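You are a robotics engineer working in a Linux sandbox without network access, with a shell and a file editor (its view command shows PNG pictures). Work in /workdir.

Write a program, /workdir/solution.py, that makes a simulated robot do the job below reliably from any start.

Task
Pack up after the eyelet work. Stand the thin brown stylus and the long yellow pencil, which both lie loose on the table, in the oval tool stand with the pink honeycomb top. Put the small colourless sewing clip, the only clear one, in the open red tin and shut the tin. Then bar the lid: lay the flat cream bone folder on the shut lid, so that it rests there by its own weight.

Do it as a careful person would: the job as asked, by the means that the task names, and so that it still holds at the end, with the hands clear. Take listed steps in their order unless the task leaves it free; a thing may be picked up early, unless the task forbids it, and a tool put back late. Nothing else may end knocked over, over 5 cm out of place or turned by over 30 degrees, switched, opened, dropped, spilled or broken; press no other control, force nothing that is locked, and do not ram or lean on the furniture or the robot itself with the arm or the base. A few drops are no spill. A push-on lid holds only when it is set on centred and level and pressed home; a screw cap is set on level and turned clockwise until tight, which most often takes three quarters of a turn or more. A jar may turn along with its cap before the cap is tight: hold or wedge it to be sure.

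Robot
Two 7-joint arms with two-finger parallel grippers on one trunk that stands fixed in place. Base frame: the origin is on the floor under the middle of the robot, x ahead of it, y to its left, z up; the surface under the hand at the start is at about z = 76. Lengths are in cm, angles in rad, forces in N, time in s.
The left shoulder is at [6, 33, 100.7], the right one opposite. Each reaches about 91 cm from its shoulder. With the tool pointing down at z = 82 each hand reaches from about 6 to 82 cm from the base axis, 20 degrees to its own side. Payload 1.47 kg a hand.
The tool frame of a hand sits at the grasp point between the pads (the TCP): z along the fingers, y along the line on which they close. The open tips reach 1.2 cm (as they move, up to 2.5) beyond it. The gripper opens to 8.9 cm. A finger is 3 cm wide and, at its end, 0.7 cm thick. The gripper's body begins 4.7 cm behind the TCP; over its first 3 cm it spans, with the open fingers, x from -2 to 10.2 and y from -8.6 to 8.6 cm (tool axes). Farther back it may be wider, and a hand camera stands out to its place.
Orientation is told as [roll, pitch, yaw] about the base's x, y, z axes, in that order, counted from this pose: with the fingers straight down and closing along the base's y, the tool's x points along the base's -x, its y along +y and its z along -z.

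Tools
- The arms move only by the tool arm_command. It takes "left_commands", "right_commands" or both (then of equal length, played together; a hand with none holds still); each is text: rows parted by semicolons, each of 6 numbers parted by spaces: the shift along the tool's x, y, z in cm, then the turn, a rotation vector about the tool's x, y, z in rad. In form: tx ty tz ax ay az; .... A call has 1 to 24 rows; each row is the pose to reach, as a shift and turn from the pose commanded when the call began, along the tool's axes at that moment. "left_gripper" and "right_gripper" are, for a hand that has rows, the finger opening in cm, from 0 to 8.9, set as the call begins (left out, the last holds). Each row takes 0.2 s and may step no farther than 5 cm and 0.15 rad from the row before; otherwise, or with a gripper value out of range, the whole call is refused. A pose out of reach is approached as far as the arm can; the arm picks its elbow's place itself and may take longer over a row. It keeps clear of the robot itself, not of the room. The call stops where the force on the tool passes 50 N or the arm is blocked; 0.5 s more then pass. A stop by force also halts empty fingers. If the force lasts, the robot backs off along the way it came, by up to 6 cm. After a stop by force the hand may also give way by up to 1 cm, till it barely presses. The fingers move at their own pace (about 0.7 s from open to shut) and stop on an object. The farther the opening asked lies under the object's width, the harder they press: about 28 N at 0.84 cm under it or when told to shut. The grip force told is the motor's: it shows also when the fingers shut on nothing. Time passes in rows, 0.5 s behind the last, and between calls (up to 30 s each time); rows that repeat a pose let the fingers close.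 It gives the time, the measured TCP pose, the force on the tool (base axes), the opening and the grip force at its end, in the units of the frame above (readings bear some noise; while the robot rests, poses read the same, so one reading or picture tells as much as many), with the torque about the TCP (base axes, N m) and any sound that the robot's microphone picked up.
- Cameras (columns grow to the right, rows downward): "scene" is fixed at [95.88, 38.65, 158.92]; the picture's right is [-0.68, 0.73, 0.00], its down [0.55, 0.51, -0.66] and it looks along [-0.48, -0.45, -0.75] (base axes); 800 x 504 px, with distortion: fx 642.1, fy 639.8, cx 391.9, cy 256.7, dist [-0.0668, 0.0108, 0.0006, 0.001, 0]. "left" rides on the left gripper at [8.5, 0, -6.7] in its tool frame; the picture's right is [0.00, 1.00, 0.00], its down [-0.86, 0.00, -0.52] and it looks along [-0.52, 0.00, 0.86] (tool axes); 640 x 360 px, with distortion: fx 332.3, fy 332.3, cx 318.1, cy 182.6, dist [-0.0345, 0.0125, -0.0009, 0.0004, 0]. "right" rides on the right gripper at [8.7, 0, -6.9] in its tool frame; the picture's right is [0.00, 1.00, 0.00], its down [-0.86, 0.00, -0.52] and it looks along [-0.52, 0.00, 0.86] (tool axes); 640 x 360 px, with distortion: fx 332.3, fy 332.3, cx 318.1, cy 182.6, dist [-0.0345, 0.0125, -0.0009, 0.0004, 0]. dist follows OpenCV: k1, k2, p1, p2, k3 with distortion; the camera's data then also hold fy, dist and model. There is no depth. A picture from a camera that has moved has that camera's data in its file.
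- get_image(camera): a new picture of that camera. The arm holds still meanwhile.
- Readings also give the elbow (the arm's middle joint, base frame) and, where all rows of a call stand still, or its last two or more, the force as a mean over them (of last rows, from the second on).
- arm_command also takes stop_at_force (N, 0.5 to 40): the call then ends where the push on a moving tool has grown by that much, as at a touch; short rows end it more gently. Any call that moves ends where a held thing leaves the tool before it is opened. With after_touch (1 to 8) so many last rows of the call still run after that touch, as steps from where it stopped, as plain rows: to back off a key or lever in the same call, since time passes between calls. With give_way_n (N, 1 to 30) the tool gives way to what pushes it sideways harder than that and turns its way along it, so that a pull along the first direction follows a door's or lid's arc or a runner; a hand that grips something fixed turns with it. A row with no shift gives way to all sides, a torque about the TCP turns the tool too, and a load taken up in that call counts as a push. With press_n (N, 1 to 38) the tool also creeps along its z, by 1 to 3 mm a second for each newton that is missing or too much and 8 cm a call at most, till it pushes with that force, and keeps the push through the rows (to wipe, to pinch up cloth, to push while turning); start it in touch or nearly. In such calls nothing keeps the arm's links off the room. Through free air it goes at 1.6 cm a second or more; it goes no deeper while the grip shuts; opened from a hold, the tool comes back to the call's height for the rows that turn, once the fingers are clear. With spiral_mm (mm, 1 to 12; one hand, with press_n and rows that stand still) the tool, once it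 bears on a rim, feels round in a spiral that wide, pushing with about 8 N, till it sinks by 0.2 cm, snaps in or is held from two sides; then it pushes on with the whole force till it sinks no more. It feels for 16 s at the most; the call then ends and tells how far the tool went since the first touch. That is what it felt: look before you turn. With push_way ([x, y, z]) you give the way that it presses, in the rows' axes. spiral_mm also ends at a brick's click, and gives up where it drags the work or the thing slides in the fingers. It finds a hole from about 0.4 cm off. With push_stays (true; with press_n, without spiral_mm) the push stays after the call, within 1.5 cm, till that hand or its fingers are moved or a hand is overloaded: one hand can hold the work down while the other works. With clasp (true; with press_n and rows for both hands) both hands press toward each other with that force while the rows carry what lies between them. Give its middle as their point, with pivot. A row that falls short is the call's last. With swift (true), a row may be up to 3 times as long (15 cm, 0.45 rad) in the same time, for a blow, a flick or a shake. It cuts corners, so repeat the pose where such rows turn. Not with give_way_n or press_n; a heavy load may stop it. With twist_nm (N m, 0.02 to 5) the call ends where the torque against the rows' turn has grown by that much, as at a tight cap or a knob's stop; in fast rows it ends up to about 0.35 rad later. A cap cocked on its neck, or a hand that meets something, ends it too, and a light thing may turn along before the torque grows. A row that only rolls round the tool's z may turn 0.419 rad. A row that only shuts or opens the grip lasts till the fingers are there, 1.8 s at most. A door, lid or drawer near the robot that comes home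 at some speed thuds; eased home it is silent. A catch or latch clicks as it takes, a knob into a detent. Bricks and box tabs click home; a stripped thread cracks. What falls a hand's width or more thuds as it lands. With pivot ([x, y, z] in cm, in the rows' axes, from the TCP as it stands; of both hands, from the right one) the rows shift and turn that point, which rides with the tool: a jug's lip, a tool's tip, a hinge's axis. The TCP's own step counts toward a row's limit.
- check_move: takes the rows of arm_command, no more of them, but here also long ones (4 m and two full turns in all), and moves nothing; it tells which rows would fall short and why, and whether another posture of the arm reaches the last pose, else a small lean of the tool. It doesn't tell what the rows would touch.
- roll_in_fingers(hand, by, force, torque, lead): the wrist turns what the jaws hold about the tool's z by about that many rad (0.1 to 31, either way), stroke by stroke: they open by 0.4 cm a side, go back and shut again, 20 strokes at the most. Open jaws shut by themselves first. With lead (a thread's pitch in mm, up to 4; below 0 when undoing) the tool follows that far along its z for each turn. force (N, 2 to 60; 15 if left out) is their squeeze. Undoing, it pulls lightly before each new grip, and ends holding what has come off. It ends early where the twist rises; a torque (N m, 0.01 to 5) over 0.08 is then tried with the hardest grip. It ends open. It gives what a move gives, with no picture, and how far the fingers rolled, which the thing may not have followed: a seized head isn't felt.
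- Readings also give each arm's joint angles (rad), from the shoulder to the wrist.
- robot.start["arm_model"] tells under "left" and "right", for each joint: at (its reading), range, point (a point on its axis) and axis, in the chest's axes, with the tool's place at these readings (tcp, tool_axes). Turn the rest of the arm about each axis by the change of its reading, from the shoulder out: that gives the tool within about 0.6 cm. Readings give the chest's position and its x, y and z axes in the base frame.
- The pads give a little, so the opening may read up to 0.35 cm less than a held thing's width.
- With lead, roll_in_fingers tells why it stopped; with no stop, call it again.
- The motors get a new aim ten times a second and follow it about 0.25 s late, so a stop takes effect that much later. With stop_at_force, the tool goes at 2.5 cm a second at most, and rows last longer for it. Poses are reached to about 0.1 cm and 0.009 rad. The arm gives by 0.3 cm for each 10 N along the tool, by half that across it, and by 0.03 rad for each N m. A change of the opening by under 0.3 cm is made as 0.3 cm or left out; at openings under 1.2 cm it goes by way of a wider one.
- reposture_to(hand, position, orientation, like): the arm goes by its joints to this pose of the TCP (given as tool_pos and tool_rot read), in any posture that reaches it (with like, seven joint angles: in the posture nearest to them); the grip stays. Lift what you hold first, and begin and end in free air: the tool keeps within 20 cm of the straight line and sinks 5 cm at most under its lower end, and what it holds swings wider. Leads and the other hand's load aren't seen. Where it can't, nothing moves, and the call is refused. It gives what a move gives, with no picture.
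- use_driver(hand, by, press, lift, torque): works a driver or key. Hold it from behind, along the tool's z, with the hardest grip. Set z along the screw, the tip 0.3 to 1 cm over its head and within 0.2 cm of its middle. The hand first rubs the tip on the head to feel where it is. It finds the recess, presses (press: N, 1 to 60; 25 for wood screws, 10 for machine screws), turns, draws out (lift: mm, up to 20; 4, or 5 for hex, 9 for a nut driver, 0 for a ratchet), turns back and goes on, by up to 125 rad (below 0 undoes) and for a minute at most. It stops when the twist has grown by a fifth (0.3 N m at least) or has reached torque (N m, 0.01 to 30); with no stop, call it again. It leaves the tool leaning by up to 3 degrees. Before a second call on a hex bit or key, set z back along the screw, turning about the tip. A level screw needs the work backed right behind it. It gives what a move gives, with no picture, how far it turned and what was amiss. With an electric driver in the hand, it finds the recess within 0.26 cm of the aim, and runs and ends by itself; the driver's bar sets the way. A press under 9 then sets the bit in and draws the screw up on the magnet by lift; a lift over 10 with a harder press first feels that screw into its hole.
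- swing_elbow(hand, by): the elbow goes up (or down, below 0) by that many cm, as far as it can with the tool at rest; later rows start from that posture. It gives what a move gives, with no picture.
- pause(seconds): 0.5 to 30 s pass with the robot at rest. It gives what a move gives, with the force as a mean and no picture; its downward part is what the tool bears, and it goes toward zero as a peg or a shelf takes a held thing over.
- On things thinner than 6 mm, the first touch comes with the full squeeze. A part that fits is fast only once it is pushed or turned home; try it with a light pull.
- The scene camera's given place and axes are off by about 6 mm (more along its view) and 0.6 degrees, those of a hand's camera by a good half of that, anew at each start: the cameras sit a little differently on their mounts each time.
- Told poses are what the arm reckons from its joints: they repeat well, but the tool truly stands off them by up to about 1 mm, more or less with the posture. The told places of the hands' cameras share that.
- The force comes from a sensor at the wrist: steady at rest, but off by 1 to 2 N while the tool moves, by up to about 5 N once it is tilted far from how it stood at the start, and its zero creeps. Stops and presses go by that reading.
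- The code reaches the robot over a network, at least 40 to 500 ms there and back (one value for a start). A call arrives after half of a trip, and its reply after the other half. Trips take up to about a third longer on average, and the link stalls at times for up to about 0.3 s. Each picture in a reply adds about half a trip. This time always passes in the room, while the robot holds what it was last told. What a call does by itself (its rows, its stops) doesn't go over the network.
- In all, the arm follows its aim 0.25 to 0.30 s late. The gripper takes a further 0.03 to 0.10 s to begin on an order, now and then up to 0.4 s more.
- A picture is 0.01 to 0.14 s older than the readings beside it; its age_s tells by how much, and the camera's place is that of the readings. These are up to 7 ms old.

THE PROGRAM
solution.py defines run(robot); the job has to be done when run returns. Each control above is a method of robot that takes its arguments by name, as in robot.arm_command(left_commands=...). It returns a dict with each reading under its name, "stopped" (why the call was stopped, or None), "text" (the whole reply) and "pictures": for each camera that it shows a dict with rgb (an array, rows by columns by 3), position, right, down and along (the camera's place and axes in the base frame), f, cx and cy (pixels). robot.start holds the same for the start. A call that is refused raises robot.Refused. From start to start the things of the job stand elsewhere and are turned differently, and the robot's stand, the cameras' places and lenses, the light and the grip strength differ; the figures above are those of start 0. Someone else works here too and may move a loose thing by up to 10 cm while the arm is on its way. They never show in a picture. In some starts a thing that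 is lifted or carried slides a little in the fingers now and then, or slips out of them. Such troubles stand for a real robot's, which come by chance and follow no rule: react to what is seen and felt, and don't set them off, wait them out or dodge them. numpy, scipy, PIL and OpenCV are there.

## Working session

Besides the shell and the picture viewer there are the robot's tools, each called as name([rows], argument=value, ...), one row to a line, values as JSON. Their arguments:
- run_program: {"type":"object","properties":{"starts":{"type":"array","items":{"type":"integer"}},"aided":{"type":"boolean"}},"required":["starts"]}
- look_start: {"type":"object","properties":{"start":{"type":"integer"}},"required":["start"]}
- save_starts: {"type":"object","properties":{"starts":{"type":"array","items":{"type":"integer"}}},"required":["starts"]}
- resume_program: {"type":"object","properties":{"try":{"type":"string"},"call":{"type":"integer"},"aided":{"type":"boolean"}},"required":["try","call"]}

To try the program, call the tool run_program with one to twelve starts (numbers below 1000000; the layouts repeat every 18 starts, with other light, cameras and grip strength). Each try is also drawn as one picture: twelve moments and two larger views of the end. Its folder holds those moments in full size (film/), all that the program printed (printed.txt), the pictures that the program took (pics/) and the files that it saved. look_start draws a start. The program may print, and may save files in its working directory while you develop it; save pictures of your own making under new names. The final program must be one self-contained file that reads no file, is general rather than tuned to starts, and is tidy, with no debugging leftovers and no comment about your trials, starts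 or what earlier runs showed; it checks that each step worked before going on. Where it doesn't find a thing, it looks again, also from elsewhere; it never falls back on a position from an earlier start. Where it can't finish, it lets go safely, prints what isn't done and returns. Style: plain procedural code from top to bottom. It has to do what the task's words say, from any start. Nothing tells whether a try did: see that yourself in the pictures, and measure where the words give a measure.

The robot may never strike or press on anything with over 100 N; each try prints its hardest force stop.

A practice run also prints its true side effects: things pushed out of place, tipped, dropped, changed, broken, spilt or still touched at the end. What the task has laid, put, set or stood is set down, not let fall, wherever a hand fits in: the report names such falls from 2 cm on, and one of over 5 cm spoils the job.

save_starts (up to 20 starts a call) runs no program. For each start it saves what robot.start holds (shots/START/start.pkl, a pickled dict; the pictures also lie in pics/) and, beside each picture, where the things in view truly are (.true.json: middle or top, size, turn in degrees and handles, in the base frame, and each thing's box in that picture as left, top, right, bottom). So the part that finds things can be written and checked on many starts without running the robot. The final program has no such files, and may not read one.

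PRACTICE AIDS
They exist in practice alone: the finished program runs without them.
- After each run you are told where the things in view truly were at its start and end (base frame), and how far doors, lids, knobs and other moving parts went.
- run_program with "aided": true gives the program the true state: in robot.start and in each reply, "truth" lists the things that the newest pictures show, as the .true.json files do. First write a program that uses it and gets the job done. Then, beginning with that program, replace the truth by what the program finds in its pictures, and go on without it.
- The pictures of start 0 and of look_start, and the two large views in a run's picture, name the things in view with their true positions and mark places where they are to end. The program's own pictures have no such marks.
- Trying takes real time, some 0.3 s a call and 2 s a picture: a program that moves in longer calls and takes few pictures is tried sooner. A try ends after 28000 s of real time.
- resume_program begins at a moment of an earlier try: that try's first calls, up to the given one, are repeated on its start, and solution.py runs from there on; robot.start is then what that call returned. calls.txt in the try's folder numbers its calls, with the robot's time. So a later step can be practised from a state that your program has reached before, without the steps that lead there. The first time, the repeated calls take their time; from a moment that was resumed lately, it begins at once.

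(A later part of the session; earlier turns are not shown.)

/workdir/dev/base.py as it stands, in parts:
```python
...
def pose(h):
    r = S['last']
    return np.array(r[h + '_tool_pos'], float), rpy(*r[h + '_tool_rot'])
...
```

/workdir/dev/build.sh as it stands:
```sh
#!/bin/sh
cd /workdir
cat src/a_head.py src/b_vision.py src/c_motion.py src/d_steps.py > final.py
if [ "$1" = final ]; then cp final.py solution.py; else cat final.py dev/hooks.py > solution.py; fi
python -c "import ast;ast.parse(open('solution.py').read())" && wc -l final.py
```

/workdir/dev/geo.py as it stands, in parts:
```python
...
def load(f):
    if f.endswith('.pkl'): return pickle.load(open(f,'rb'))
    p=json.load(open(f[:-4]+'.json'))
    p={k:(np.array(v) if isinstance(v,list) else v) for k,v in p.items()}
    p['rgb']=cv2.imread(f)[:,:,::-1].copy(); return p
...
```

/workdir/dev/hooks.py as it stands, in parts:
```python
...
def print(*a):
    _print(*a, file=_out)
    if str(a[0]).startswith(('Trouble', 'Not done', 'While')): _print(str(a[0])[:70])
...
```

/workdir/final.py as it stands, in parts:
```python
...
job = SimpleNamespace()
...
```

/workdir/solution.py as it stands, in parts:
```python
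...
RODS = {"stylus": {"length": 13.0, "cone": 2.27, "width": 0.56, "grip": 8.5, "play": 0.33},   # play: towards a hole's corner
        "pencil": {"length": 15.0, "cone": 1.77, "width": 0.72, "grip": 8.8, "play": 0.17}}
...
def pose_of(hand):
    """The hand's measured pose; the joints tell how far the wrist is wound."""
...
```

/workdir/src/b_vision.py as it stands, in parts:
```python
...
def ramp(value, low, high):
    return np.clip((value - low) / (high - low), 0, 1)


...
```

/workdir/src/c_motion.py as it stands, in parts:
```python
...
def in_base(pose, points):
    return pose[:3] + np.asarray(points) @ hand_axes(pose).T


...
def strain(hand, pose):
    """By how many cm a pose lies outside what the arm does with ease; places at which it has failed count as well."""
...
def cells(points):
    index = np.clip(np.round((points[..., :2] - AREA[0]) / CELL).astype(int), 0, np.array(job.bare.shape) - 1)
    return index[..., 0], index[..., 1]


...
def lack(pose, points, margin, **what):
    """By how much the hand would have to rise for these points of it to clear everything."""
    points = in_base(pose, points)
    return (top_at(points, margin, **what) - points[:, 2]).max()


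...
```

```bash
cd /workdir && cat src/d_steps.py
```

```text
# ---------------------------------------------------------------- the stylus and the pencil
# A rod is laid so that the hand can take it at a slant, with its point ahead of the fingers.
# Half a turn of the wrist then sets it upright, with the point in the camera's view.

def laying_place(hand, name):
    """A place on roomy bare table, between the rod and the stand, at which the hand can take the rod at a slant."""
    rod, stand = job.places[name], job.places["stand"]
    spots = np.moveaxis(np.indices(job.bare.shape), 0, -1) * CELL + AREA[0]
    room = ndimage.distance_transform_edt(job.bare & (top_at(spots, 0.5, clutter=False, but=[name]) <= TABLE), CELL)
    points, options = hand_points(2.4), []
    for spot in stand[:2] + np.stack(grid(24, 24, 2), -1).reshape(-1, 2):
        place = np.append(spot, bearing(hand, spot) - 0.93 * SIDE[hand])
        free = room[cells(on_thing(place, np.linspace(-7.5, 7.5, 11), 0, 0))].min()
        if free > 1.5:
            pose = slant_pose(hand, name, place)
            options.append((3 * strain(hand, pose) + 3 * max(lack(pose, points, 1.2, but=[name]) - 0.05, 0)
                            + 0.2 * (distance(place, stand) + distance(place, rod)) - 2 * min(free, 6.5), tuple(place)))
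    if not options:
        raise Trouble(f"there is no room to lay the {name}")
    return np.array(min(options)[1])


def slant_pose(hand, name, place):
    return pinch_pose(hand, place, (RODS[name]["length"] / 2 - RODS[name]["grip"], 0, SLANT), TABLE)


def lay_rod(name, place):
    hand, grip, _ = plan(name, (0, -1.5, 1.5, -3, 3), TABLE, [place], TABLE)
    pinch(hand, name, pinch_pose(hand, job.places[name], grip, TABLE))
    pose = pinch_pose(hand, place, grip, TABLE)
    travel(hand, pose + UP * 2)
    if lower(hand, pose, 0.7, 3) > 1.5:
        raise Trouble(f"something is in the way of the {name}")
    let_go(hand, place)


def rod_line(pose, tip, held):
    tip, held = in_base(pose, [tip, held])
    return tip, unit(tip - held)


def gauge_rod(hand, name, tip, held, turn, spot):
    """Touches the table with the upright rod and looks at it. Gives the line of sight to the end of its body and that
    end's height, both for the hand's pose at the touch."""
    pose = pose_with(np.append(spot[:2], TABLE), tip, turn)
    travel(hand, pose + UP * 2.5)
    if abs(lower(hand, pose, 2.5, 1.5)) > 2.3:
        raise Trouble(f"the {name} has shifted too far in the fingers")
    pose, pic = pose_of(hand), picture(hand)
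    point, way = rod_line(pose, tip, held)
    pixel = held_rod_end(pic, name, np.append(point[:2], TABLE), way)
    if pixel is None:
        raise Trouble(f"the held {name} doesn't show as it should")
    return pose, pic, pixel


def rod_tip(name, held, pose, pic, pixel, sag=0.0):
    """The rod's point in the tool's axes, from its gauging; sag is how much lower the camera is than thought.

    Unless the picture clearly shows otherwise, the rod is held on the line on which it was taken.
    """
    rod = RODS[name]
    end = at_height(dict(pic, position=pic["position"] - [0, 0, sag]), pixel, TABLE + rod["cone"])
    end = in_tool(pose, end + unit(pic["along"] * [1, 1, 0]) * rod["width"] / 2) * [1, 0, 1]
    on_line = held + job.load.line * (job.load.line @ (end - held))
    end = on_line if np.linalg.norm(end - on_line) < 0.3 else end
    return end + rod["cone"] * unit(end - held)


def upright(tip, held, turn, lean=0.0):
    """The hand's spin and lean with which the held rod is upright, but for this lean of its top."""
    fingers = optimize.fsolve(lambda q: rod_line(np.r_[0, 0, 0, turn[0], q], tip, held)[1][:2] + lean, turn[1:])
    return np.r_[turn[0], fingers]


def raise_rod(hand, name, tip, held, turn, spot):
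    """Gauges the held rod, and tilts the hand until the rod is upright. Gives the hand's spin and lean, and the gauging."""
    for _ in range(3):
        gauging = gauge_rod(hand, name, tip, held, turn, spot)
        tip = rod_tip(name, held, *gauging)
        job.load.points = np.linspace(tip, tip + (held - tip) * RODS[name]["length"] / RODS[name]["grip"], 12)
        better = upright(tip, held, turn)
        if np.linalg.norm(better - turn) < 0.1:
            return turn, gauging
        if abs(np.linalg.norm(better[1:]) - SLANT) > 0.35:
            break
        turn = better
    raise Trouble(f"the {name} has turned too far in the fingers")


def free_hole(turn):
    """The hole that is farthest from a rod that stands already or, for the first rod, from the hand."""
    holes = on_thing(job.places["stand"], *np.transpose(HOLES), STAND_TOP)
    apart = [sum(distance(hole, end) for ends in job.standing.values() for end in ends) or hole[:2] @ turn[1:] for hole in holes]
    return HOLES[np.argmax(apart)]


def insert_rod(hand, name, held, turn, gauging):
    """Lowers the rod through a hole to the stand's floor. False if it has to be gauged anew first.

    It arrives leaning a little into a corner of the hole, so that it has no way to fall when let go.
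    """
    hole, tip, play = free_hole(turn), rod_tip(name, held, *gauging), RODS[name]["play"]
    ahead = np.append(unit(turn[1:]), 0)
    corner = max((np.append(heading(job.places["stand"][2] + k * np.pi / 4), 0) for k in (1, 3, 5, 7)), key=ahead.dot)
    travel(hand, pose_with(on_thing(job.places["stand"], *hole, STAND_TOP + 1), tip, turn))
    for nudge in (0, -0.3, 0.3, -0.6, 0.6):
        pose, pic = pose_of(hand), picture(hand)
        pixel = held_rod_end(pic, name, *rod_line(pose, tip, held))
        if pixel is None or abs(pixel[1] - gauging[2][1]) > 2.5:
            return False
        stand, sag, fit = fit_lattice(pic, job.places["stand"])
        if fit < 0.65:
            raise Trouble("the stand isn't where it was")
        stand = fit_lattice(dict(pic, position=pic["position"] - [0, 0, sag]), stand)[0]
        tip = rod_tip(name, held, *gauging, 0.6 * sag)
        leaning = upright(tip, held, turn, 0.55 * play * corner[:2] / (STAND_TOP - STAND_FLOOR))
        above = pose_with(on_thing(stand, *hole, STAND_TOP + 0.6) + nudge * ahead, tip, leaning)
        seat = pose_with(on_thing(stand, *hole, STAND_FLOOR) + nudge * ahead + 0.45 * play * corner, tip, leaning)
        move(hand, above, step=1.0)
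        move(hand, seat + (seat - above) / 3, guard=2.5, step=0.25)
        if pose_of(hand)[2] - seat[2] < 0.9:
            job.standing[name] = on_thing(stand, *hole, np.array([STAND_TOP, STAND_FLOOR + RODS[name]["length"]]))
            return True
        move(hand, above + UP * 0.4, step=1.0)
    raise Trouble(f"the {name} didn't go into the stand")


def stand_rod(name):
    others = [place[1] for thing, place in job.places.items() if thing == "open tin"]
    hand = "left" if others and "stand" in job.places and others[0] < job.places["stand"][1] else "right"
    find("stand", hand)
    rod, _ = find(name, hand)
    job.standing.pop(name, None)
    spot = laying_place(hand, name)
    if distance(rod, spot) > 3 or abs(wrap(rod[2] - spot[2])) > 0.2:
        lay_rod(name, spot)
        rod, _ = find(name, hand)
        if distance(rod, spot) > 4 or abs(wrap(rod[2] - spot[2])) > 0.25:
            raise Trouble(f"the {name} isn't where it was laid")
    pinch(hand, name, slant_pose(hand, name, rod))

    length, width, grip = (RODS[name][key] for key in ("length", "width", "grip"))
    tip, held = in_tool(job.load.pose, on_thing(rod, [length / 2, length / 2 - grip], 0, TABLE + width / 2)) * [1, 0, 1]
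    job.load.line, turn = unit(tip - held), job.load.pose[3:] + [np.pi * SIDE[hand], 0, 0]
    for _ in range(4):
        turn, gauging = raise_rod(hand, name, tip, held, turn, rod)
        tip = rod_tip(name, held, *gauging)
        if insert_rod(hand, name, held, turn, gauging):
            let_go(hand)
            move(hand, pose_of(hand) + np.r_[-6 * unit(turn[1:]), 2, 0, 0, 0], step=1.5)
            return
    raise Trouble(f"the {name} keeps shifting in the fingers")


def rod_stands(name):
    if "stand" not in job.places:
        return False
    stand, pics = job.places["stand"], []
    hand = job.busy or nearer_hand(stand)
    for pose in side_views(hand, np.append(stand[:2], STAND_TOP + 4), stand[2] + np.radians([60, 120, 240, 300]), 28):
        travel(hand, raised(pose, hand_points(OPEN), 2.5), OPEN)
        pics.append(picture(hand))
        exact, _, fit = fit_lattice(pics[-1], stand)
        stand = exact if fit > 0.55 else stand
        if len(pics) > 1:
            ends, score = standing_rod(pics, name, stand)
            if score > 0.45:
                job.standing[name] = ends
                job.places.pop(name, None)
                return True
    return False


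# ---------------------------------------------------------------- the clip

def spot_in(tin, spot):
    return np.append(on_thing(tin, spot[0], spot[1], 0)[:2], tin[2] + spot[2])


def follow(hand, name, turn):
    """Carries the load up to the tin, and gives the tin's place as the hand sees it past its fingers."""
    last = job.places[name]
    pose = pose_with(np.append(last[:2], TIN_RIM), CAMERA + 19 * PAST_FINGERS, turn)
    travel(hand, raised(pose, np.vstack([hand_points(2), job.load.points]), 1.5))
    pic = picture(hand)
    place, fit = fit_rim(pic, last) if name == "open tin" else (None, 0)
    if fit < 0.27:
        place = recognise(pic, name, last, 11)
    if place is None:
        raise Trouble("the tin isn't where it was")
    note_place(name, place)
    return place


def room_at_tin(points):
    """How near these points come to the open tin, to the space over it and to the back of its lid."""
    (a, b), height = in_thing(job.places["open tin"], points), points[:, 2] - TIN_RIM
    c, s = heading(LID_OPEN)
    behind = np.maximum(a - HINGE, 0) * s + np.maximum(height, 0) * c
    return np.max([np.abs(b) - 3.3, -HINGE - a, height - 7 * ramp(a, 1.5, HINGE), behind - 0.2], 0).min()


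def draw_out_clip():
    """Where there is no room to take the clip from above, the fingers slide in at a slant and draw it out."""
    clip, options = job.places["clip"], []
    for hand, turn, tilt, short in product(SIDE, np.arange(0, 2 * np.pi, np.pi / 12), (0.6, 0.8, 1.0), (0, 0.8)):
        opening = np.abs(heading(turn)) @ [1.0, 2.7] + GAP
        pose, points = pinch_pose(hand, clip, (-short * np.cos(turn), turn, tilt), TABLE), hand_points(opening)
        back = np.r_[-7 * heading(pose[3]), 0, 0, 0, 0]
        room = min(room_at_tin(in_base(pose + share * back, points)) for share in (0, 0.25, 0.5))
        if room > 0.3 and max(lack(pose, points, 0.8, clutter=False, but=["clip", "open tin"]),
                              lack(pose + back, points, 0.8, clutter=False, but=["clip"])) < 0.1:
            cost = (2 * (strain(hand, pose) + strain(hand, pose + back)) + lack(pose + back, points, 1, but=["clip"])
                    + 8 * (not job.bare[cells(clip + back[:3])]) + abs(np.sin(2 * turn)) + tilt + short - 2 * min(room, 1.8))
            options.append((cost, hand, opening, pose, back))
    if not options:
        raise Trouble("there is no room to get at the clip")
    _, hand, opening, pose, back = min(options, key=lambda option: option[0])
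    travel(hand, pose + back + UP * 2, opening)
    pose[2] += lower(hand, pose + back, 0.7, 2) + 0.15
    move(hand, pose + back, pose, guard=3, step=0.5)
    set_opening(hand, 0)
    move(hand, pose + back, step=0.5)
    set_opening(hand, opening)
    job.places["clip"] = clip + back[:3]


def put_clip():
    tin, pic = find("open tin")
    spot, astray = free_spot(pic, tin), "clip" in job.set_down and clip_at_tin(pic, tin)
    floor, drop = TIN_RIM - 0.2 if astray else TABLE, TIN_RIM + 0.1
    for _ in range(3):
        job.places["clip"] = spot_in(tin, astray[0]) if astray else find("clip", job.busy)[0]
        hand, grip, target = plan("clip", [0], floor, [spot_in(tin, spot + [0, 0, turn]) for turn in (0, np.pi)], drop)
        pose = pinch_pose(hand, job.places["clip"], grip, floor)
        if astray or lack(pose, hand_points(1 + GAP), 0.6, clutter=False, but=["clip"]) < 0.1:
            break
        draw_out_clip()
    else:
        raise Trouble("there is no room to take the clip")
    spot[2] = target[2] - tin[2]
    pinch(hand, "clip", pose)
    tin = follow(hand, "open tin", pinch_pose(hand, target, grip, drop)[3:])
    pose = pinch_pose(hand, spot_in(tin, spot), grip, drop)
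    travel(hand, pose + UP * 2)
    if lower(hand, pose, 0, 2) > 0.5:
        raise Trouble("something is in the way over the tin")
    let_go(hand, gap=0.6)


def clip_in_tin():
    if "clip" not in job.set_down:
        return False
    tin, pic = find("open tin", job.busy)
    seen = clip_at_tin(pic, tin)
    if seen:
        job.places.pop("clip", None)
    return bool(seen and seen[1])


# ---------------------------------------------------------------- the lid

def lid_pose(hand, tin, angle, tilt, back=0.0):
    """The pose in which the shut fingers bear on the lid's back at this angle."""
    along = HINGE - 6.0 * np.cos(angle) + 0.7 * np.sin(angle) + 0.75 * min(1, angle / 0.8) + back
    height = TIN_RIM + 0.1 + 6.0 * np.sin(angle) + 0.7 * np.cos(angle)
    turn = np.pi / 2 * np.sign(wrap(bearing(hand, tin) - tin[2]))
    return pinch_pose(hand, tin, (along, turn, tilt), height)


def shut_tin():
    name = "shut tin" if "shut tin" in job.places else "open tin"
    before = job.places[name]
    tin, _ = find(name)
    tin[2] += np.pi * (name == "shut tin" and abs(wrap(tin[2] - before[2])) > np.pi / 2)
    hand = nearer_hand(tin)
    tilt = min((0, 0.15, 0.3, 0.45), key=lambda t: strain(hand, lid_pose(hand, tin, 0, t)))
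    if name == "open tin":
        travel(hand, lid_pose(hand, tin, LID_OPEN, tilt, 2) + UP * 4, 0)
        arc = [lid_pose(hand, tin, angle, tilt) for angle in np.linspace(LID_OPEN, 0.2, 12)]
        if move(hand, lid_pose(hand, tin, LID_OPEN, tilt, 2), *arc, guard=6, step=0.5):
            raise Trouble("the lid met something")
        job.places["shut tin"] = job.places.pop("open tin")
    else:
        travel(hand, lid_pose(hand, tin, 0.4, tilt), 0)
    home = lid_pose(hand, tin, 0, tilt) - UP * 0.65
    move(hand, home - UP * 0.8, guard=12, step=0.2)
    job.lid_home = "click" in job.now["text"] or abs(pose_of(hand)[2] - home[2]) < 0.12


def tin_is_shut():
    name = "shut tin" if "shut tin" in job.places else "open tin"
    last = job.places[name]
    pic = look(nearer_hand(last), last, LOOKS[name][5])
    for name in ("open tin", "shut tin"):
        place = recognise(pic, name, last, 11)
        if place is not None:
            place[2] += np.pi * (name == "shut tin" and abs(wrap(place[2] - last[2])) > np.pi / 2)
            job.places.pop("open tin", None), job.places.pop("shut tin", None)
            note_place(name, place)
            return name == "shut tin" and job.lid_home
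    return False


# ---------------------------------------------------------------- the folder

def litter(pic, points):
    """How much these points of the table look lighter than the table, as paper does."""
    return ramp(sample(pic["light"], project(pic, points * [1, 1, 0] + [0, 0, TABLE + 0.3])), 0.3, 0.5)


def poor_footing(pic, pose):
    """How bad it is for the fingertips to come down here: on litter, or on anything but bare table."""
    x, y = grid(1.9, 0.4, 0.1)
    y = y + (BOXES["folder"][0][2] + GAP) / 2 + 0.8
    points = in_base(pose, [np.stack([x, side * y, np.full_like(x, FINGER_END)], -1) for side in (-1, 1)])
    low = ramp(points[..., 2] - points[..., 2].min(), 1.0, 0.3)
    return 25 * np.mean(litter(pic, points) * low) + 4 * (job.room[cells(points[low == 1])].min() < 0)


def way_out(pic, folder):
    """The way along its length (1 or -1) that takes the folder off papers under one end; 0 for no need or no room."""
    a, b = grid(0.5, 1.0, 0.1)
    behind, ahead = (litter(pic, on_thing(folder, end + a, b, 0)).mean() for end in (-8.3, 8.3))
    way = round(behind - ahead)
    return way * (top_at(on_thing(folder, way * np.arange(12), 0, 0), 2, clutter=False, but=["folder"]).max() <= TABLE)


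def lay_folder():
    tin = job.places["shut tin"]
    folder, pic = find("folder")
    way = way_out(pic, folder)
    alongs = way * np.array([3.5, 4]) if way else np.arange(-4, 4.1, 0.5)
    targets = [np.append(tin[:2], tin[2] + turn) for turn in np.arange(0, 2 * np.pi, np.pi / 4)]
    floor = TIN_TOP if tin_edge(*in_thing(tin, folder)) < 0 else TABLE + 0.2
    hand, grip, target = plan("folder", alongs, floor, targets, TIN_TOP, lambda pose: poor_footing(pic, pose))
    pinch(hand, "folder", pinch_pose(hand, folder, grip, floor), 4 * way * heading(folder[2]))
    target[:2] = follow(hand, "shut tin", pinch_pose(hand, target, grip, TIN_TOP)[3:])[:2]
    pose = pinch_pose(hand, target, grip, TIN_TOP)
    travel(hand, pose + UP * 2)
    if lower(hand, pose, 0.6, 3) > 1.5:
        raise Trouble("something is in the way over the lid")
    let_go(hand, target)


def folder_on_lid():
    last = job.places["shut tin"]
    pic = look(job.busy or nearer_hand(last), last, 26)
    tin = recognise(pic, "shut tin", last, 11)
    if tin is None:
        tin, pic = find("shut tin")
    note_place("shut tin", tin)
    folder = recognise(pic, "folder", tin, 4, TIN_TOP + 0.4)
    return job.set_down.get("folder") and folder is not None and distance(folder, tin) < 1.5


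# ---------------------------------------------------------------- the job

def begin(robot):
    job.robot, job.now = robot, dict(robot.start)
    job.places, job.standing, job.set_down, job.missed = {}, {}, {}, []
    job.load, job.busy, job.lid_home = None, None, False
    job.shots, job.failed = {hand: [] for hand in SIDE}, {hand: [] for hand in SIDE}
    job.offset, job.table_colour = {}, {}
    job.bare = np.zeros(np.round((AREA[1] - AREA[0]) / CELL).astype(int), bool)
    for hand in SIDE:
        raw = robot.start["pictures"][hand]
        job.table_colour[hand] = np.median(log_colours(raw["rgb"]).reshape(-1, 3), 0)
        take_in(hand, raw)


def tried(action, *names):
    """What the action gives; after a trouble, whatever is held is set down and None is given."""
    try:
        return action(*names)
    except Trouble as trouble:
        print(f"Trouble: {trouble}")
        put_back()


def carry_out(action, check, *names):
    """Repeats the action until the check shows that it worked."""
    for _ in range(TRIES):
        tried(action, *names)
        if tried(check, *names):
            return True
    return False


def run(robot):
    begin(robot)
    tried(park, "right")
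    tried(survey)
    steps = [("stand the stylus in the stand", stand_rod, rod_stands, "stylus"),
             ("stand the pencil in the stand", stand_rod, rod_stands, "pencil"),
             ("put the clip in the tin", put_clip, clip_in_tin),
             ("shut the tin", shut_tin, tin_is_shut),
             ("lay the folder on the lid", lay_folder, folder_on_lid)]
    while steps and carry_out(*steps[0][1:]):
        print(f"Done: {steps.pop(0)[0]}")
    if job.busy:
        tried(park, job.busy)
    for step in steps:
        print(f"Not done: {step[0]}")
```

```bash
cd /workdir && cat dev/hooks.py && echo ------- && cat dev/t46.py && echo ------- && cat dev/lib.py && echo ----- && cat dev/summ.sh && echo ---- && diff src_v1/c_motion.py src/c_motion.py
```

```text
# ======== development hooks
import pickle as _pk, time as _tm, sys as _sys
_out = open('log.txt', 'w', buffering=1)
_print = print
def print(*a):
    _print(*a, file=_out)
    if str(a[0]).startswith(('Trouble', 'Not done', 'While')): _print(str(a[0])[:70])
np.set_printoptions(precision=2, suppress=True, linewidth=200)
_N = {'pic': 0, 't0': _tm.time()}
_TN = {'stylus': 'embossing stylus', 'pencil': 'pencil', 'clip': 'sewing clip', 'folder': 'bone folder', 'stand': 'tool stand', 'open tin': 'eyelet tin', 'shut tin': 'eyelet tin'}
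_T = {}
def _truth(r):
    ts = [t for t in (r.get('truth') or [])]
    for t in ts:
        if t['name'] == 'sewing clip':
            old = _T.get('sewing clip')
            same = [u for u in ts if u['name'] == 'sewing clip']
            if old is None:
                if t['centre'][0] > 63.5: continue
            elif t is not min(same, key=lambda u: np.linalg.norm(np.subtract(u['centre'], old['centre']))) or (t['centre'][0] > 63.5 and np.linalg.norm(np.subtract(t['centre'], old['centre'])) > 14): continue
        old = _T.get(t['name'])
        if old and t['name'] in _TN.values() and np.linalg.norm(np.subtract(t['centre'], old['centre'])) > 0.6 and not (job.load and _TN[job.load.name] == t['name']):
            print('  MOVED', t['name'], old['centre'], old.get('yaw'), '->', t['centre'], t.get('yaw'), t.get('tilt'))
        _T[t['name']] = t
def _tt(name):
    t = _T.get(_TN.get(name, name))
    return t and (t['centre'], t.get('yaw'), t.get('tilt'))
def _who():
    f = _sys._getframe(2); o = []
    while f and f.f_code.co_name not in ('run', 'tried'):
        if not f.f_code.co_name.startswith(('<', '_', 'w')): o.append(f.f_code.co_name)
        f = f.f_back
    return '/'.join(o[::-1])
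_command = command
def command(hand, rows, opening=None, guard=None):
    try:
        return _command(hand, rows, opening, guard)
    finally:
        r = job.now; _truth(r)
        extra = [l for l in r.get('text', '').split('\n') if l.startswith('heard') or 'out of reach' in l or 'short' in l]
        print('  %6.1f' % r['t'], _who(), hand[0], len(rows), pose_of(hand), 'w', r[hand + '_width'], 'F', r[hand + '_wrist_force'], (r.get('stopped') or '')[:14], extra or '', _tt(job.load.name) if job.load and _T else '')
def picture(hand):
    r = job.robot.get_image(camera=hand); _truth(r)
    raw = r['pictures'][hand]; pic = take_in(hand, raw)
    _N['pic'] += 1; pose = pose_of(hand); name = 'p%02d_%s' % (_N['pic'], _who().replace('/', '-'))
    _pk.dump(dict(raw=dict(raw, rgb=cv2.imencode('.png', raw['rgb'])[1]), hand=hand, pose=pose, opening=job.now[hand + '_width'], offset=job.offset[hand], colour=job.table_colour[hand], truth=r.get('truth'), places=dict(job.places), standing=dict(job.standing), bare=job.bare.copy(), load=job.load and dict(vars(job.load))), open(name + '.pkl', 'wb'))
    print('  PIC', name, 'offset', job.offset[hand], 'real %.0f' % (_tm.time() - _N['t0']))
    return pic
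def _log(fn, show):
    def w(*a, **k):
        r = fn(*a, **k); print('    ', fn.__name__, show(a, r)); return r
    return w
match = _log(match, lambda a, r: (a[1], r[0], round(float(r[1]), 2)))
recognise = _log(recognise, lambda a, r: (a[1], r, _tt(a[1])))
fit_lattice = _log(fit_lattice, lambda a, r: (r[0], round(float(r[1]), 2), round(float(r[2]), 2)))
fit_rim = _log(fit_rim, lambda a, r: (r[0], round(float(r[1]), 2)))
held_rod_end = _log(held_rod_end, lambda a, r: (r, _tt(a[1])))
rod_tip = _log(rod_tip, lambda a, r: (r, in_base(a[2], r)))
standing_rod = _log(standing_rod, lambda a, r: (a[1], r, _tt(a[1])))
plan = _log(plan, lambda a, r: r)
laying_place = _log(laying_place, lambda a, r: r)
free_spot = _log(free_spot, lambda a, r: r)
clip_at_tin = _log(clip_at_tin, lambda a, r: (r, _tt('clip')))
lower = _log(lower, lambda a, r: round(float(r), 2))
-------
exec(open('dev/lib.py').read())
# routes chosen for the clip and the folder in the logged layouts
seen=set(); ims=[]
for r in sorted(glob.glob('runs/03[67]_start*')):
  for kind in ('put_clip','lay_folder'):
    f=sorted(glob.glob(r+'/p*%s-follow.pkl'%kind))[0]; d=pickle.load(open(f,'rb'))
    key=(kind,)+tuple(np.round(d['places']['stand'][:2]/5))
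    if key in seen: continue
    seen.add(key)
    job.places,job.standing,job.bare,job.failed=d['places'],d['standing'],d['bare'].copy(),{'left':[],'right':[]}
    note_bare(job.bare); job.load=SimpleNamespace(**d['load']); hand=d['hand']
    start,goal=job.load.pose+UP*1.5,d['pose']
    h,vias=route(hand,start,goal,hand_points(2))
    print(r[5:],kind,hand,'lift %.1f'%(h-job.load.pose[2]),end='; ')
    im=np.dstack([(job.room>0)*120+40]*3).astype(np.uint8); im=cv2.resize(im,None,fx=2,fy=2,interpolation=0)
    P=lambda p:(int((p[1]+55)*4),int((p[0]-20)*4))
    for n,pl in job.places.items():
        for al,l,w,_ in BOXES[n]: cv2.polylines(im,[np.array([P(q) for q in on_thing(pl,al+np.array([-l,l,l,-l])/2,np.array([-w,-w,w,w])/2,0)])],True,(0,0,255))
    cv2.polylines(im,[np.array([P(in_base(p,job.load.points).mean(0)) for p in (start,*vias,goal)])],False,(0,255,255),2)
    im=im[:260,60:380][::-1,::-1].copy(); cv2.putText(im,'%s %.0f'%(hand,h-job.load.pose[2]),(3,14),0,0.5,(0,255,0),1); ims.append(cv2.resize(im,None,fx=.72,fy=.72,interpolation=cv2.INTER_AREA))
while len(ims)%6: ims.append(ims[0]*0)
cv2.imwrite('/tmp/v.png',np.vstack([np.hstack(ims[i:i+6]) for i in range(0,len(ims),6)]))
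-------
import sys; sys.path.insert(0,'dev')
from geo import load, rect
import json,pickle,time,glob
exec(''.join(open('src/'+f).read() for f in('a_head.py','b_vision.py','c_motion.py','d_steps.py')))
np.set_printoptions(precision=2,suppress=True,linewidth=170)
R0=np.diag([-1.,1,-1])
def shot(p,h,last=None):
    l=last or p['last']; return p,np.array(l[h+'_tool_pos']),Rotation.from_euler('xyz',l[h+'_tool_rot']).as_matrix()@R0,l[h+'_width']
def old(n,h,run='005_start0'):
    st=pickle.load(open('shots/0/start.pkl','rb'))
    p,tcp,ax,w=shot(load(f'runs/{run}/{n}.pkl'),h); job.now=p['last']
    return prepare(p,np.median(log_colours(st['pictures'][h]['rgb']).reshape(-1,3),0),{'right':np.array([0.5,-0.118,-0.59]),'left':np.array([0.716,-0.088,-0.92])}[h],tcp,ax,w)
def new(f):
    d=pickle.load(open(f,'rb')); raw=dict(d['raw'],rgb=cv2.imdecode(d['raw']['rgb'],1))
    pic=prepare(raw,d['colour'],d['offset'],d['pose'][:3],hand_axes(d['pose']),d['opening']); pic['d']=d
    pic['T']={t['name']:t for t in d['truth'] or []}
    return pic
-----
for f in runs/$1_*/log.txt; do echo "${f:5:12} $(grep 'standing_rod' -A1 $f | grep -o '\], -\?[0-9.]*, [0-9]*))$' | awk '{print $3}' | tr -d ')' | tr '\n' ' ') | $(grep -E '^Trouble|^While|^Not' $f | cut -c1-70 | tr '\n' ';') | $(grep clip_at_tin $f | tail -1 | cut -c17-120) $(grep -E 'MOVED (eyelet tin|tool stand)' $f | cut -c1-110)"; done
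----
74c74,77
<     """Adds to the map of bare table; the rest is clutter, but for what lies before the table's front edge."""
---
>     """Adds to the map of bare table; the rest is clutter, but for what lies before the table's front edge.
> 
>     job.room tells how far a cell lies inside the largest stretch of bare table; it is negative outside.
>     """
77a81,83
>     labels, _ = ndimage.label(job.bare)
>     main = labels == np.bincount(labels[job.bare], minlength=1).argmax()
>     job.room = ndimage.distance_transform_edt(main, CELL) - ndimage.distance_transform_edt(~main, CELL)
148a155,170
> def route(hand, start, goal, points):
>     """The height and the poses on the way to the goal. A load is kept low and, as far as may be, over bare table."""
>     if not job.load:
>         return max(pose[2] + lack(pose, points, 8) for pose in np.linspace(start, goal, 28)) + 2.5, []
>     points = np.vstack([points, job.load.points])
>     aside = np.r_[heading(np.arctan2(goal[0] - start[0], start[1] - goal[1])), 0, 0, 0, 0]
>     routes = []
>     for detour, corner in [(0, 0.5), *product((-13, -10, -7, -4, 4, 7, 10, 13), (0.2, 0.5))]:
>         vias = [start + share * (goal - start) + detour * aside for share in sorted({corner, 1 - corner})]
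>         poses = np.vstack([np.linspace(a, b, 30 // (len(vias) + 1)) for a, b in zip([start, *vias], [*vias, goal])])
>         height = max(pose[2] + lack(pose, points, 1.5) for pose in poses) + 1.5
>         off_bare = np.mean([max(4 - job.room[cells(in_base(pose, job.load.points))].min(), 0) for pose in poses])
>         routes.append((height + 0.15 * abs(detour) + 1.5 * off_bare + 4 * max(strain(hand, via) for via in vias), height, vias))
>     return min(routes, key=lambda option: option[0])[1:]
> 
> 
150c172
<     """Takes the hand to the goal over or round what is in the way; a load is kept low. The other hand makes room first."""
---
>     """Takes the hand to the goal over or round what is in the way. The other hand makes room first."""
155,167c177,179
<     points = hand_points(max(job.now[hand + "_width"], opening or 0))
<     if job.load:
<         points = np.vstack([points, job.load.points])
<     aside = np.r_[heading(np.arctan2(goal[0] - start[0], start[1] - goal[1])), 0, 0, 0, 0]
<     routes = []
<     for detour in (0, -5, 5, -9, 9) if job.load else (0,):
<         via = (start + goal) / 2 + detour * aside
<         poses = np.vstack([np.linspace(start, via, 14), np.linspace(via, goal, 14)])
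<         height = max(pose[2] + lack(pose, points, 1.5 if job.load else 8) for pose in poses) + (1.5 if job.load else 2.5)
<         routes.append((height + 0.15 * abs(detour) + 4 * strain(hand, via), height, via))
<     _, height, via = min(routes, key=lambda route: route[0])
<     start_high, via_high, goal_high = (pose + UP * max(height - pose[2], 0) for pose in (start, via, goal))
<     if start_high[2] > start[2]:
---
>     height, vias = route(hand, start, goal, hand_points(max(job.now[hand + "_width"], opening or 0)))
>     start_high, *onward = (pose + UP * max(height - pose[2], 0) for pose in (start, *vias, goal))
>     if height > start[2]:
169,170c181,182
<     move(hand, via_high, goal_high, opening=opening, step=2.5 if job.load else 3.5)
<     if goal_high[2] > goal[2] and move(hand, goal, guard=6):
---
>     move(hand, *onward, opening=opening, step=2.5 if job.load else 3.5)
>     if height > goal[2] and move(hand, goal, guard=6):
189a202
>     job.missed.append(pose)
191d203
<         job.failed[hand].append(pose)
197c209,210
<     move(hand, here, here + UP * 0.6, job.load.pose + UP * 1.5, opening=0, step=0.7)
---
>     waits = 1 if np.any(draw) else 3      # papers under a thing are stirred for as long as it is gripped on them
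>     move(hand, *[here] * waits, here + UP * 0.6, job.load.pose + UP * 1.5, opening=0, step=0.7)
199d211
<         job.failed[hand].append(pose)
200a213
>     job.missed.pop()
227c240
<     """The hand, grip and target with which a thing is taken and set down with the least strain and crowding."""
---
>     """The hand, grip and target with which a thing is moved with the least strain and crowding, away from missed grips."""
239c252,253
<         takes.append((cost(hand, pose) + hindrance(pose) + 0.8 * abs(along) + 3 * tilt, hand, grip, pose[3]))
---
>         missed = sum(np.exp(-distance(pose, spot) / 2) for spot in job.missed)
>         takes.append((cost(hand, pose) + hindrance(pose) + 5 * missed + 0.8 * abs(along) + 3 * tilt, hand, grip, pose[3]))
277c291
< def side_views(hand, target, ways):
---
> def side_views(hand, target, ways, far):
280c294
<     poses = [pose_with(target, CAMERA + 28 * VIEW, turn)
---
>     poses = [pose_with(target, CAMERA + far * VIEW, turn)
287a302,315
> def close_look(hand, name, guess, turn):
>     """A picture of the spot at which a thing is thought to be; a clip that the open lid may hide is sought from behind it."""
>     if name != "clip":
>         return look(hand, guess, LOOKS[name][5], turn)
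>     tin = job.places["open tin"]
>     a, b = in_thing(tin, guess)
>     if outline(a - 6, b, 8, 11, 0) > 0:
>         return without_tin(look(hand, guess, LOOKS[name][5], turn), tin)
>     hand = nearer_hand(guess[:2] + 15 * heading(tin[2]))
>     pose = side_views(hand, np.append(guess[:2], TABLE), [tin[2] + np.pi + turn / 2], 22)[0]
>     travel(hand, raised(pose, hand_points(OPEN), 2.5), OPEN)
>     return without_tin(picture(hand), tin)
> 
> 
318,320c346
<             pic = look(hand if easy else nearer_hand(guess), guess, LOOKS[name][5], (0, -0.8, 0.8)[count % 3])
<             if name == "clip":
<                 pic = without(pic, on_thing(job.places["open tin"], [-4, -4, 4, 4], [-3.5, 3.5, 3.5, -3.5], TIN_RIM))
---
>             pic = close_look(hand if easy else nearer_hand(guess), name, guess, (0, -0.8, 0.8)[count % 3])
```

```bash
cd /workdir && python - <<'E'
import re
s=open('src/c_motion.py').read()
s=s.replace("off_bare = np.mean([max(4 - job.room[cells(in_base(pose, job.load.points))].min(), 0) for pose in poses])",
"off_bare = np.mean([ramp(job.room[cells(in_base(pose, job.load.points))], 4, -2) for pose in poses])")
s=s.replace("1.5 * off_bare","9 * off_bare")
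open('src/c_motion.py','w').write(s)
E
python dev/t46.py
```

```text
036_start139 put_clip left lift 9.4; 036_start139 lay_folder right lift 7.8; 036_start140 put_clip right lift 3.0; 036_start140 lay_folder right lift 6.8; 036_start141 put_clip right lift 3.0; 036_start141 lay_folder right lift 8.0; 036_start145 put_clip left lift 3.0; 036_start145 lay_folder left lift 6.5; 036_start146 put_clip left lift 3.1; 036_start146 lay_folder left lift 6.6; 036_start148 put_clip left lift 9.4; 036_start148 lay_folder left lift 6.5; 036_start149 put_clip left lift 9.3; 036_start149 lay_folder right lift 8.0; 036_start151 put_clip left lift 9.4; 036_start151 lay_folder right lift 7.9; 036_start152 put_clip left lift 9.4; 036_start152 lay_folder right lift 6.9; 036_start154 put_clip left lift 3.1; 036_start154 lay_folder right lift 7.8; 037_start162 put_clip left lift 3.0; 037_start162 lay_folder right lift 10.0; 037_start168 put_clip left lift 3.1; 037_start168 lay_folder right lift 10.0; 
```

View /tmp/v.png

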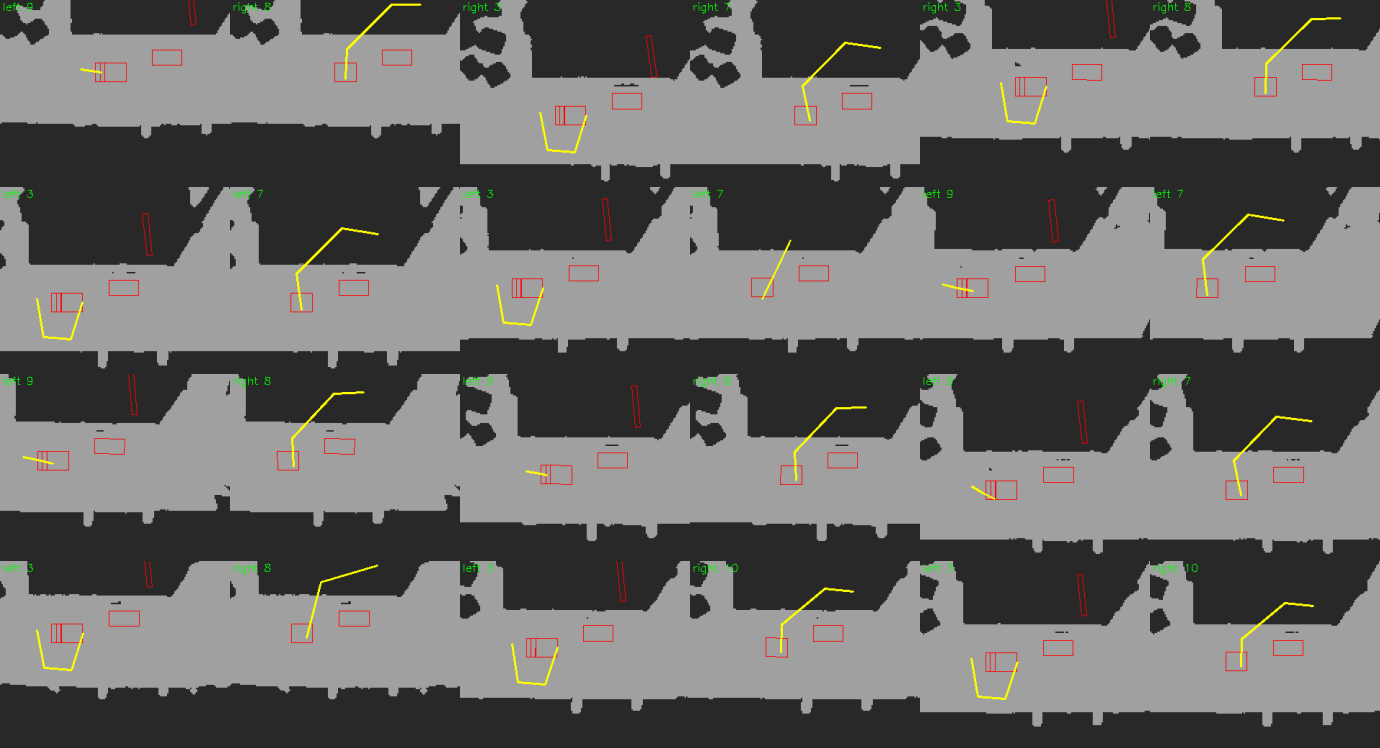

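```bash
cd /workdir && python - <<'E'
import json,glob
f=sorted(glob.glob('shots/0/pics/*scene*.true.json'))[0]
d=json.load(open(f))
d=d if isinstance(d,list) else d.get('things',d)
for t in d: print({k:t[k] for k in t if k in('name','centre','size','yaw','top','tilt')})
E
```

```text
{'name': 'pencil', 'centre': [42.5, -21.8, 76.4], 'size': [0.7, 0.7, 15.0], 'yaw': -90.0, 'tilt': 90}
{'name': 'tool stand', 'centre': [60.0, -8.0, 77.7], 'size': [10.3, 5.4, 3.4], 'yaw': -90.0, 'tilt': 0}
{'name': 'embossing stylus', 'centre': [41.0, -0.9, 76.3], 'size': [0.6, 0.6, 13.0], 'yaw': -90.0, 'tilt': 90}
{'name': 'sewing clip', 'centre': [56.0, 22.0, 76.3], 'size': [2.7, 1.0, 0.6], 'yaw': -90.0, 'tilt': 0}
{'name': 'eyelet tin', 'centre': [55.0, 10.0, 76.5], 'size': [7.4, 6.5, 1.0], 'yaw': -90.0, 'tilt': 0}
{'name': 'tin lid', 'centre': [55.0, 15.4, 80.4]}
{'name': 'bone folder', 'centre': [78.6, -16.1, 76.5], 'size': [14.5, 1.8, 0.6], 'yaw': -174.0, 'tilt': 0}
{'name': 'clip jaw', 'centre': [56.0, 21.8, 76.6]}
{'name': 'eyelet', 'centre': [55.0, 12.2, 76.3], 'size': [0.8, 0.8, 0.4], 'yaw': -53.0, 'tilt': 0}
{'name': 'eyelet', 'centre': [53.8, 10.0, 76.3], 'size': [0.8, 0.8, 0.4], 'yaw': -53.0, 'tilt': 0}
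{'name': 'eyelet', 'centre': [55.9, 11.1, 76.3], 'size': [0.8, 0.8, 0.4], 'yaw': -53.0, 'tilt': 0}
{'name': 'eyelet', 'centre': [55.7, 8.9, 76.3], 'size': [0.8, 0.8, 0.4], 'yaw': -53.0, 'tilt': 0}
{'name': 'eyelet', 'centre': [55.3, 7.8, 76.3], 'size': [0.8, 0.8, 0.4], 'yaw': -53.0, 'tilt': 0}
{'name': 'plain gift tag', 'centre': [68.3, 36.5, 76.0], 'size': [6.3, 3.7, 0.0], 'yaw': 121.0, 'tilt': 0}
{'name': 'tag end', 'centre': [70.6, 37.9, 76.0]}
```

View /workdir/start0/pics/000_scene.png

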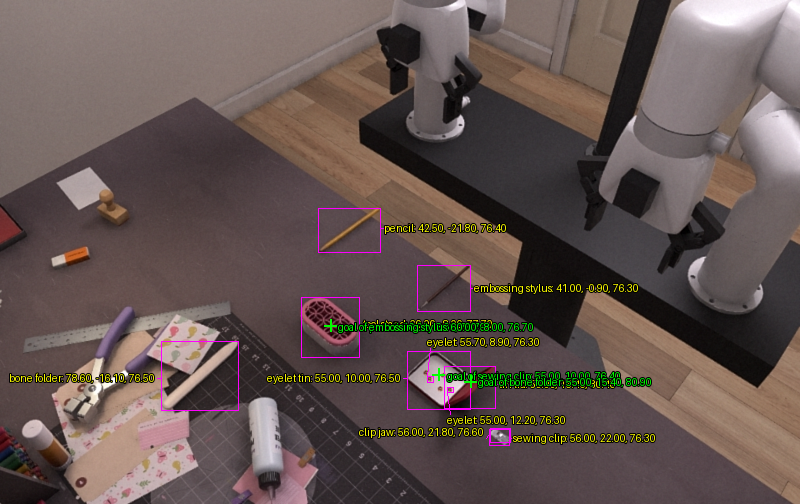

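```bash
cd /workdir && python - <<'E'
s=open('src/c_motion.py').read()
old=s[s.index("    for detour, corner in [(0, 0.5)"):s.index("    return min(routes, key=lambda option: option[0])[1:]")]
new='''    for detour, shares in [*product((0, -5, 5, -9, 9), [[0.5]]), *product((-7, 7, -10, 10), [[0.2, 0.8]])]:
        vias = [start + share * (goal - start) + detour * aside for share in shares]
        poses = np.vstack([np.linspace(a, b, 30 // (len(vias) + 1)) for a, b in zip([start, *vias], [*vias, goal])])
        height = max(pose[2] + lack(pose, points, 1.5) for pose in poses) + 1.5
        off_bare = np.mean([ramp(job.room[cells(in_base(pose, job.load.points))], 3, -2) for pose in poses])
        effort = 0.15 * abs(detour) + 3 * len(vias) + 4 * max(strain(hand, via) for via in vias)
        routes.append((height + 9 * off_bare + effort, height, vias))
'''
s=s.replace(old,new)
open('src/c_motion.py','w').write(s)
E
python dev/t46.py
```

```text
036_start139 put_clip left lift 9.4; 036_start139 lay_folder right lift 7.8; 036_start140 put_clip right lift 3.9; 036_start140 lay_folder right lift 11.1; 036_start141 put_clip right lift 3.9; 036_start141 lay_folder right lift 8.0; 036_start145 put_clip left lift 3.9; 036_start145 lay_folder left lift 8.0; 036_start146 put_clip left lift 4.0; 036_start146 lay_folder left lift 6.6; 036_start148 put_clip left lift 9.4; 036_start148 lay_folder left lift 9.5; 036_start149 put_clip left lift 9.3; 036_start149 lay_folder right lift 7.9; 036_start151 put_clip left lift 9.4; 036_start151 lay_folder right lift 7.9; 036_start152 put_clip left lift 9.4; 036_start152 lay_folder right lift 11.2; 036_start154 put_clip left lift 4.0; 036_start154 lay_folder right lift 7.7; 037_start162 put_clip left lift 3.9; 037_start162 lay_folder right lift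 10.5; 037_start168 put_clip left lift 4.0; 037_start168 lay_folder right lift 10.5; 
```

View /tmp/v.png

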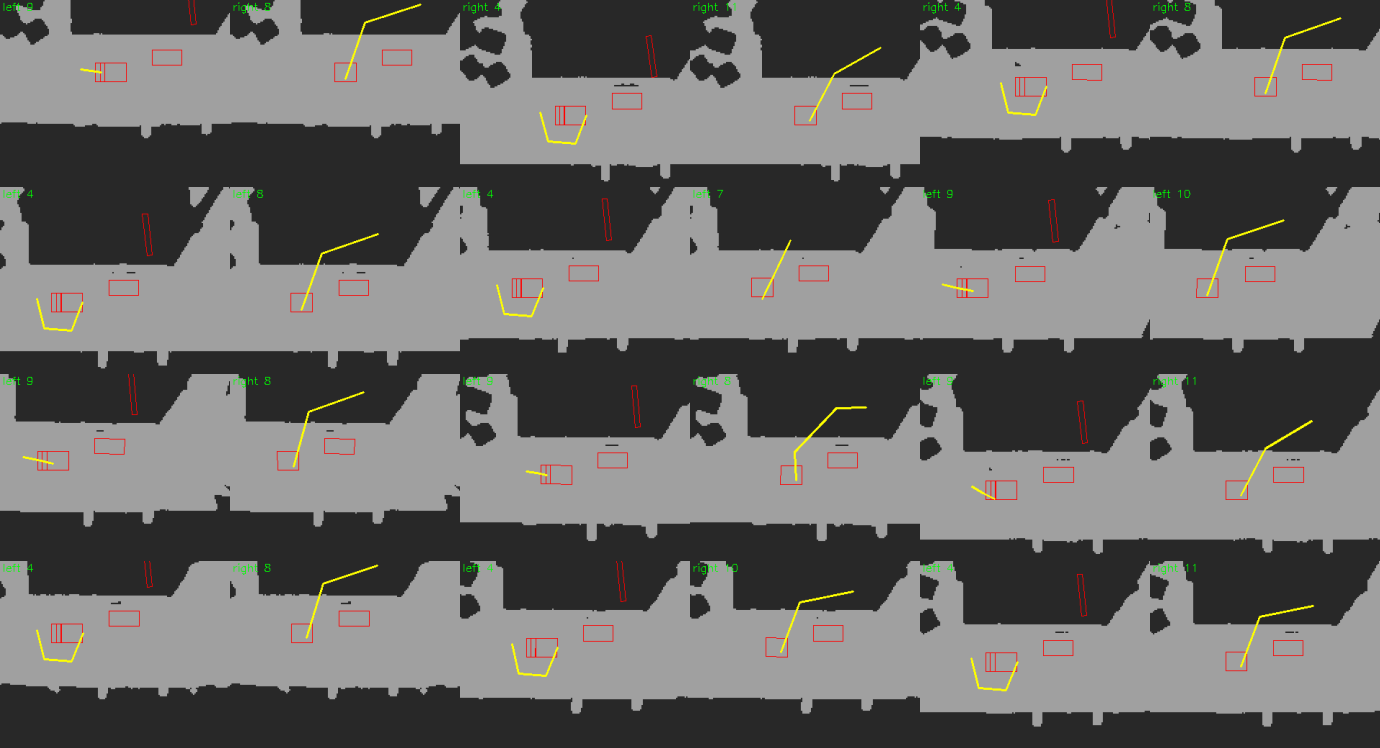

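```bash
cd /workdir && cat > dev/drops.py <<'E'

# ======== practice only: let things go at a random moment of their carry
_rng = None; _DROPS = {}
_command2 = command
def command(hand, rows, opening=None, guard=None):
    global _rng
    if _rng is None:
        _rng = np.random.default_rng(int(abs(np.asarray(job.robot.start['pictures']['left']['rgb'], float).sum())) % 100000 + SEED)
        _DROPS.update({'clip': _rng.uniform(0.1, 0.95), 'folder': _rng.uniform(0.1, 0.95), str(_rng.choice(['stylus', 'pencil'])): _rng.uniform(0.1, 0.95)})
        _DROPS['skip'] = int(_rng.integers(0, 2))
        print('DROPS', _DROPS)
    rows = np.array(rows)
    if job.load and job.load.name in _DROPS and guard is None and np.hypot(*in_base(np.r_[0, 0, 0, pose_of(hand)[3:]], rows[-1, :3])[:2]) > 4.5 and len(rows) > 2 and opening is None:
        if job.load.name in RODS and _DROPS['skip']:
            _DROPS['skip'] -= 1
        else:
            k = max(1, int(len(rows) * _DROPS.pop(job.load.name)))
            _command2(hand, rows[:k])
            print('INJECTED DROP', job.load.name, pose_of(hand))
            load, job.load = job.load, None
            _command2(hand, [np.zeros(6)], job.now[hand + '_width'] + 1.0)
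            job.load = load
            return _command2(hand, [np.zeros(6)], 0)
    return _command2(hand, rows, opening, guard)
E
dev/build.sh && (echo "SEED = 1"; cat dev/drops.py) >> solution.py && python -c "import ast;ast.parse(open('solution.py').read())"
```

```text
1262 final.py
```

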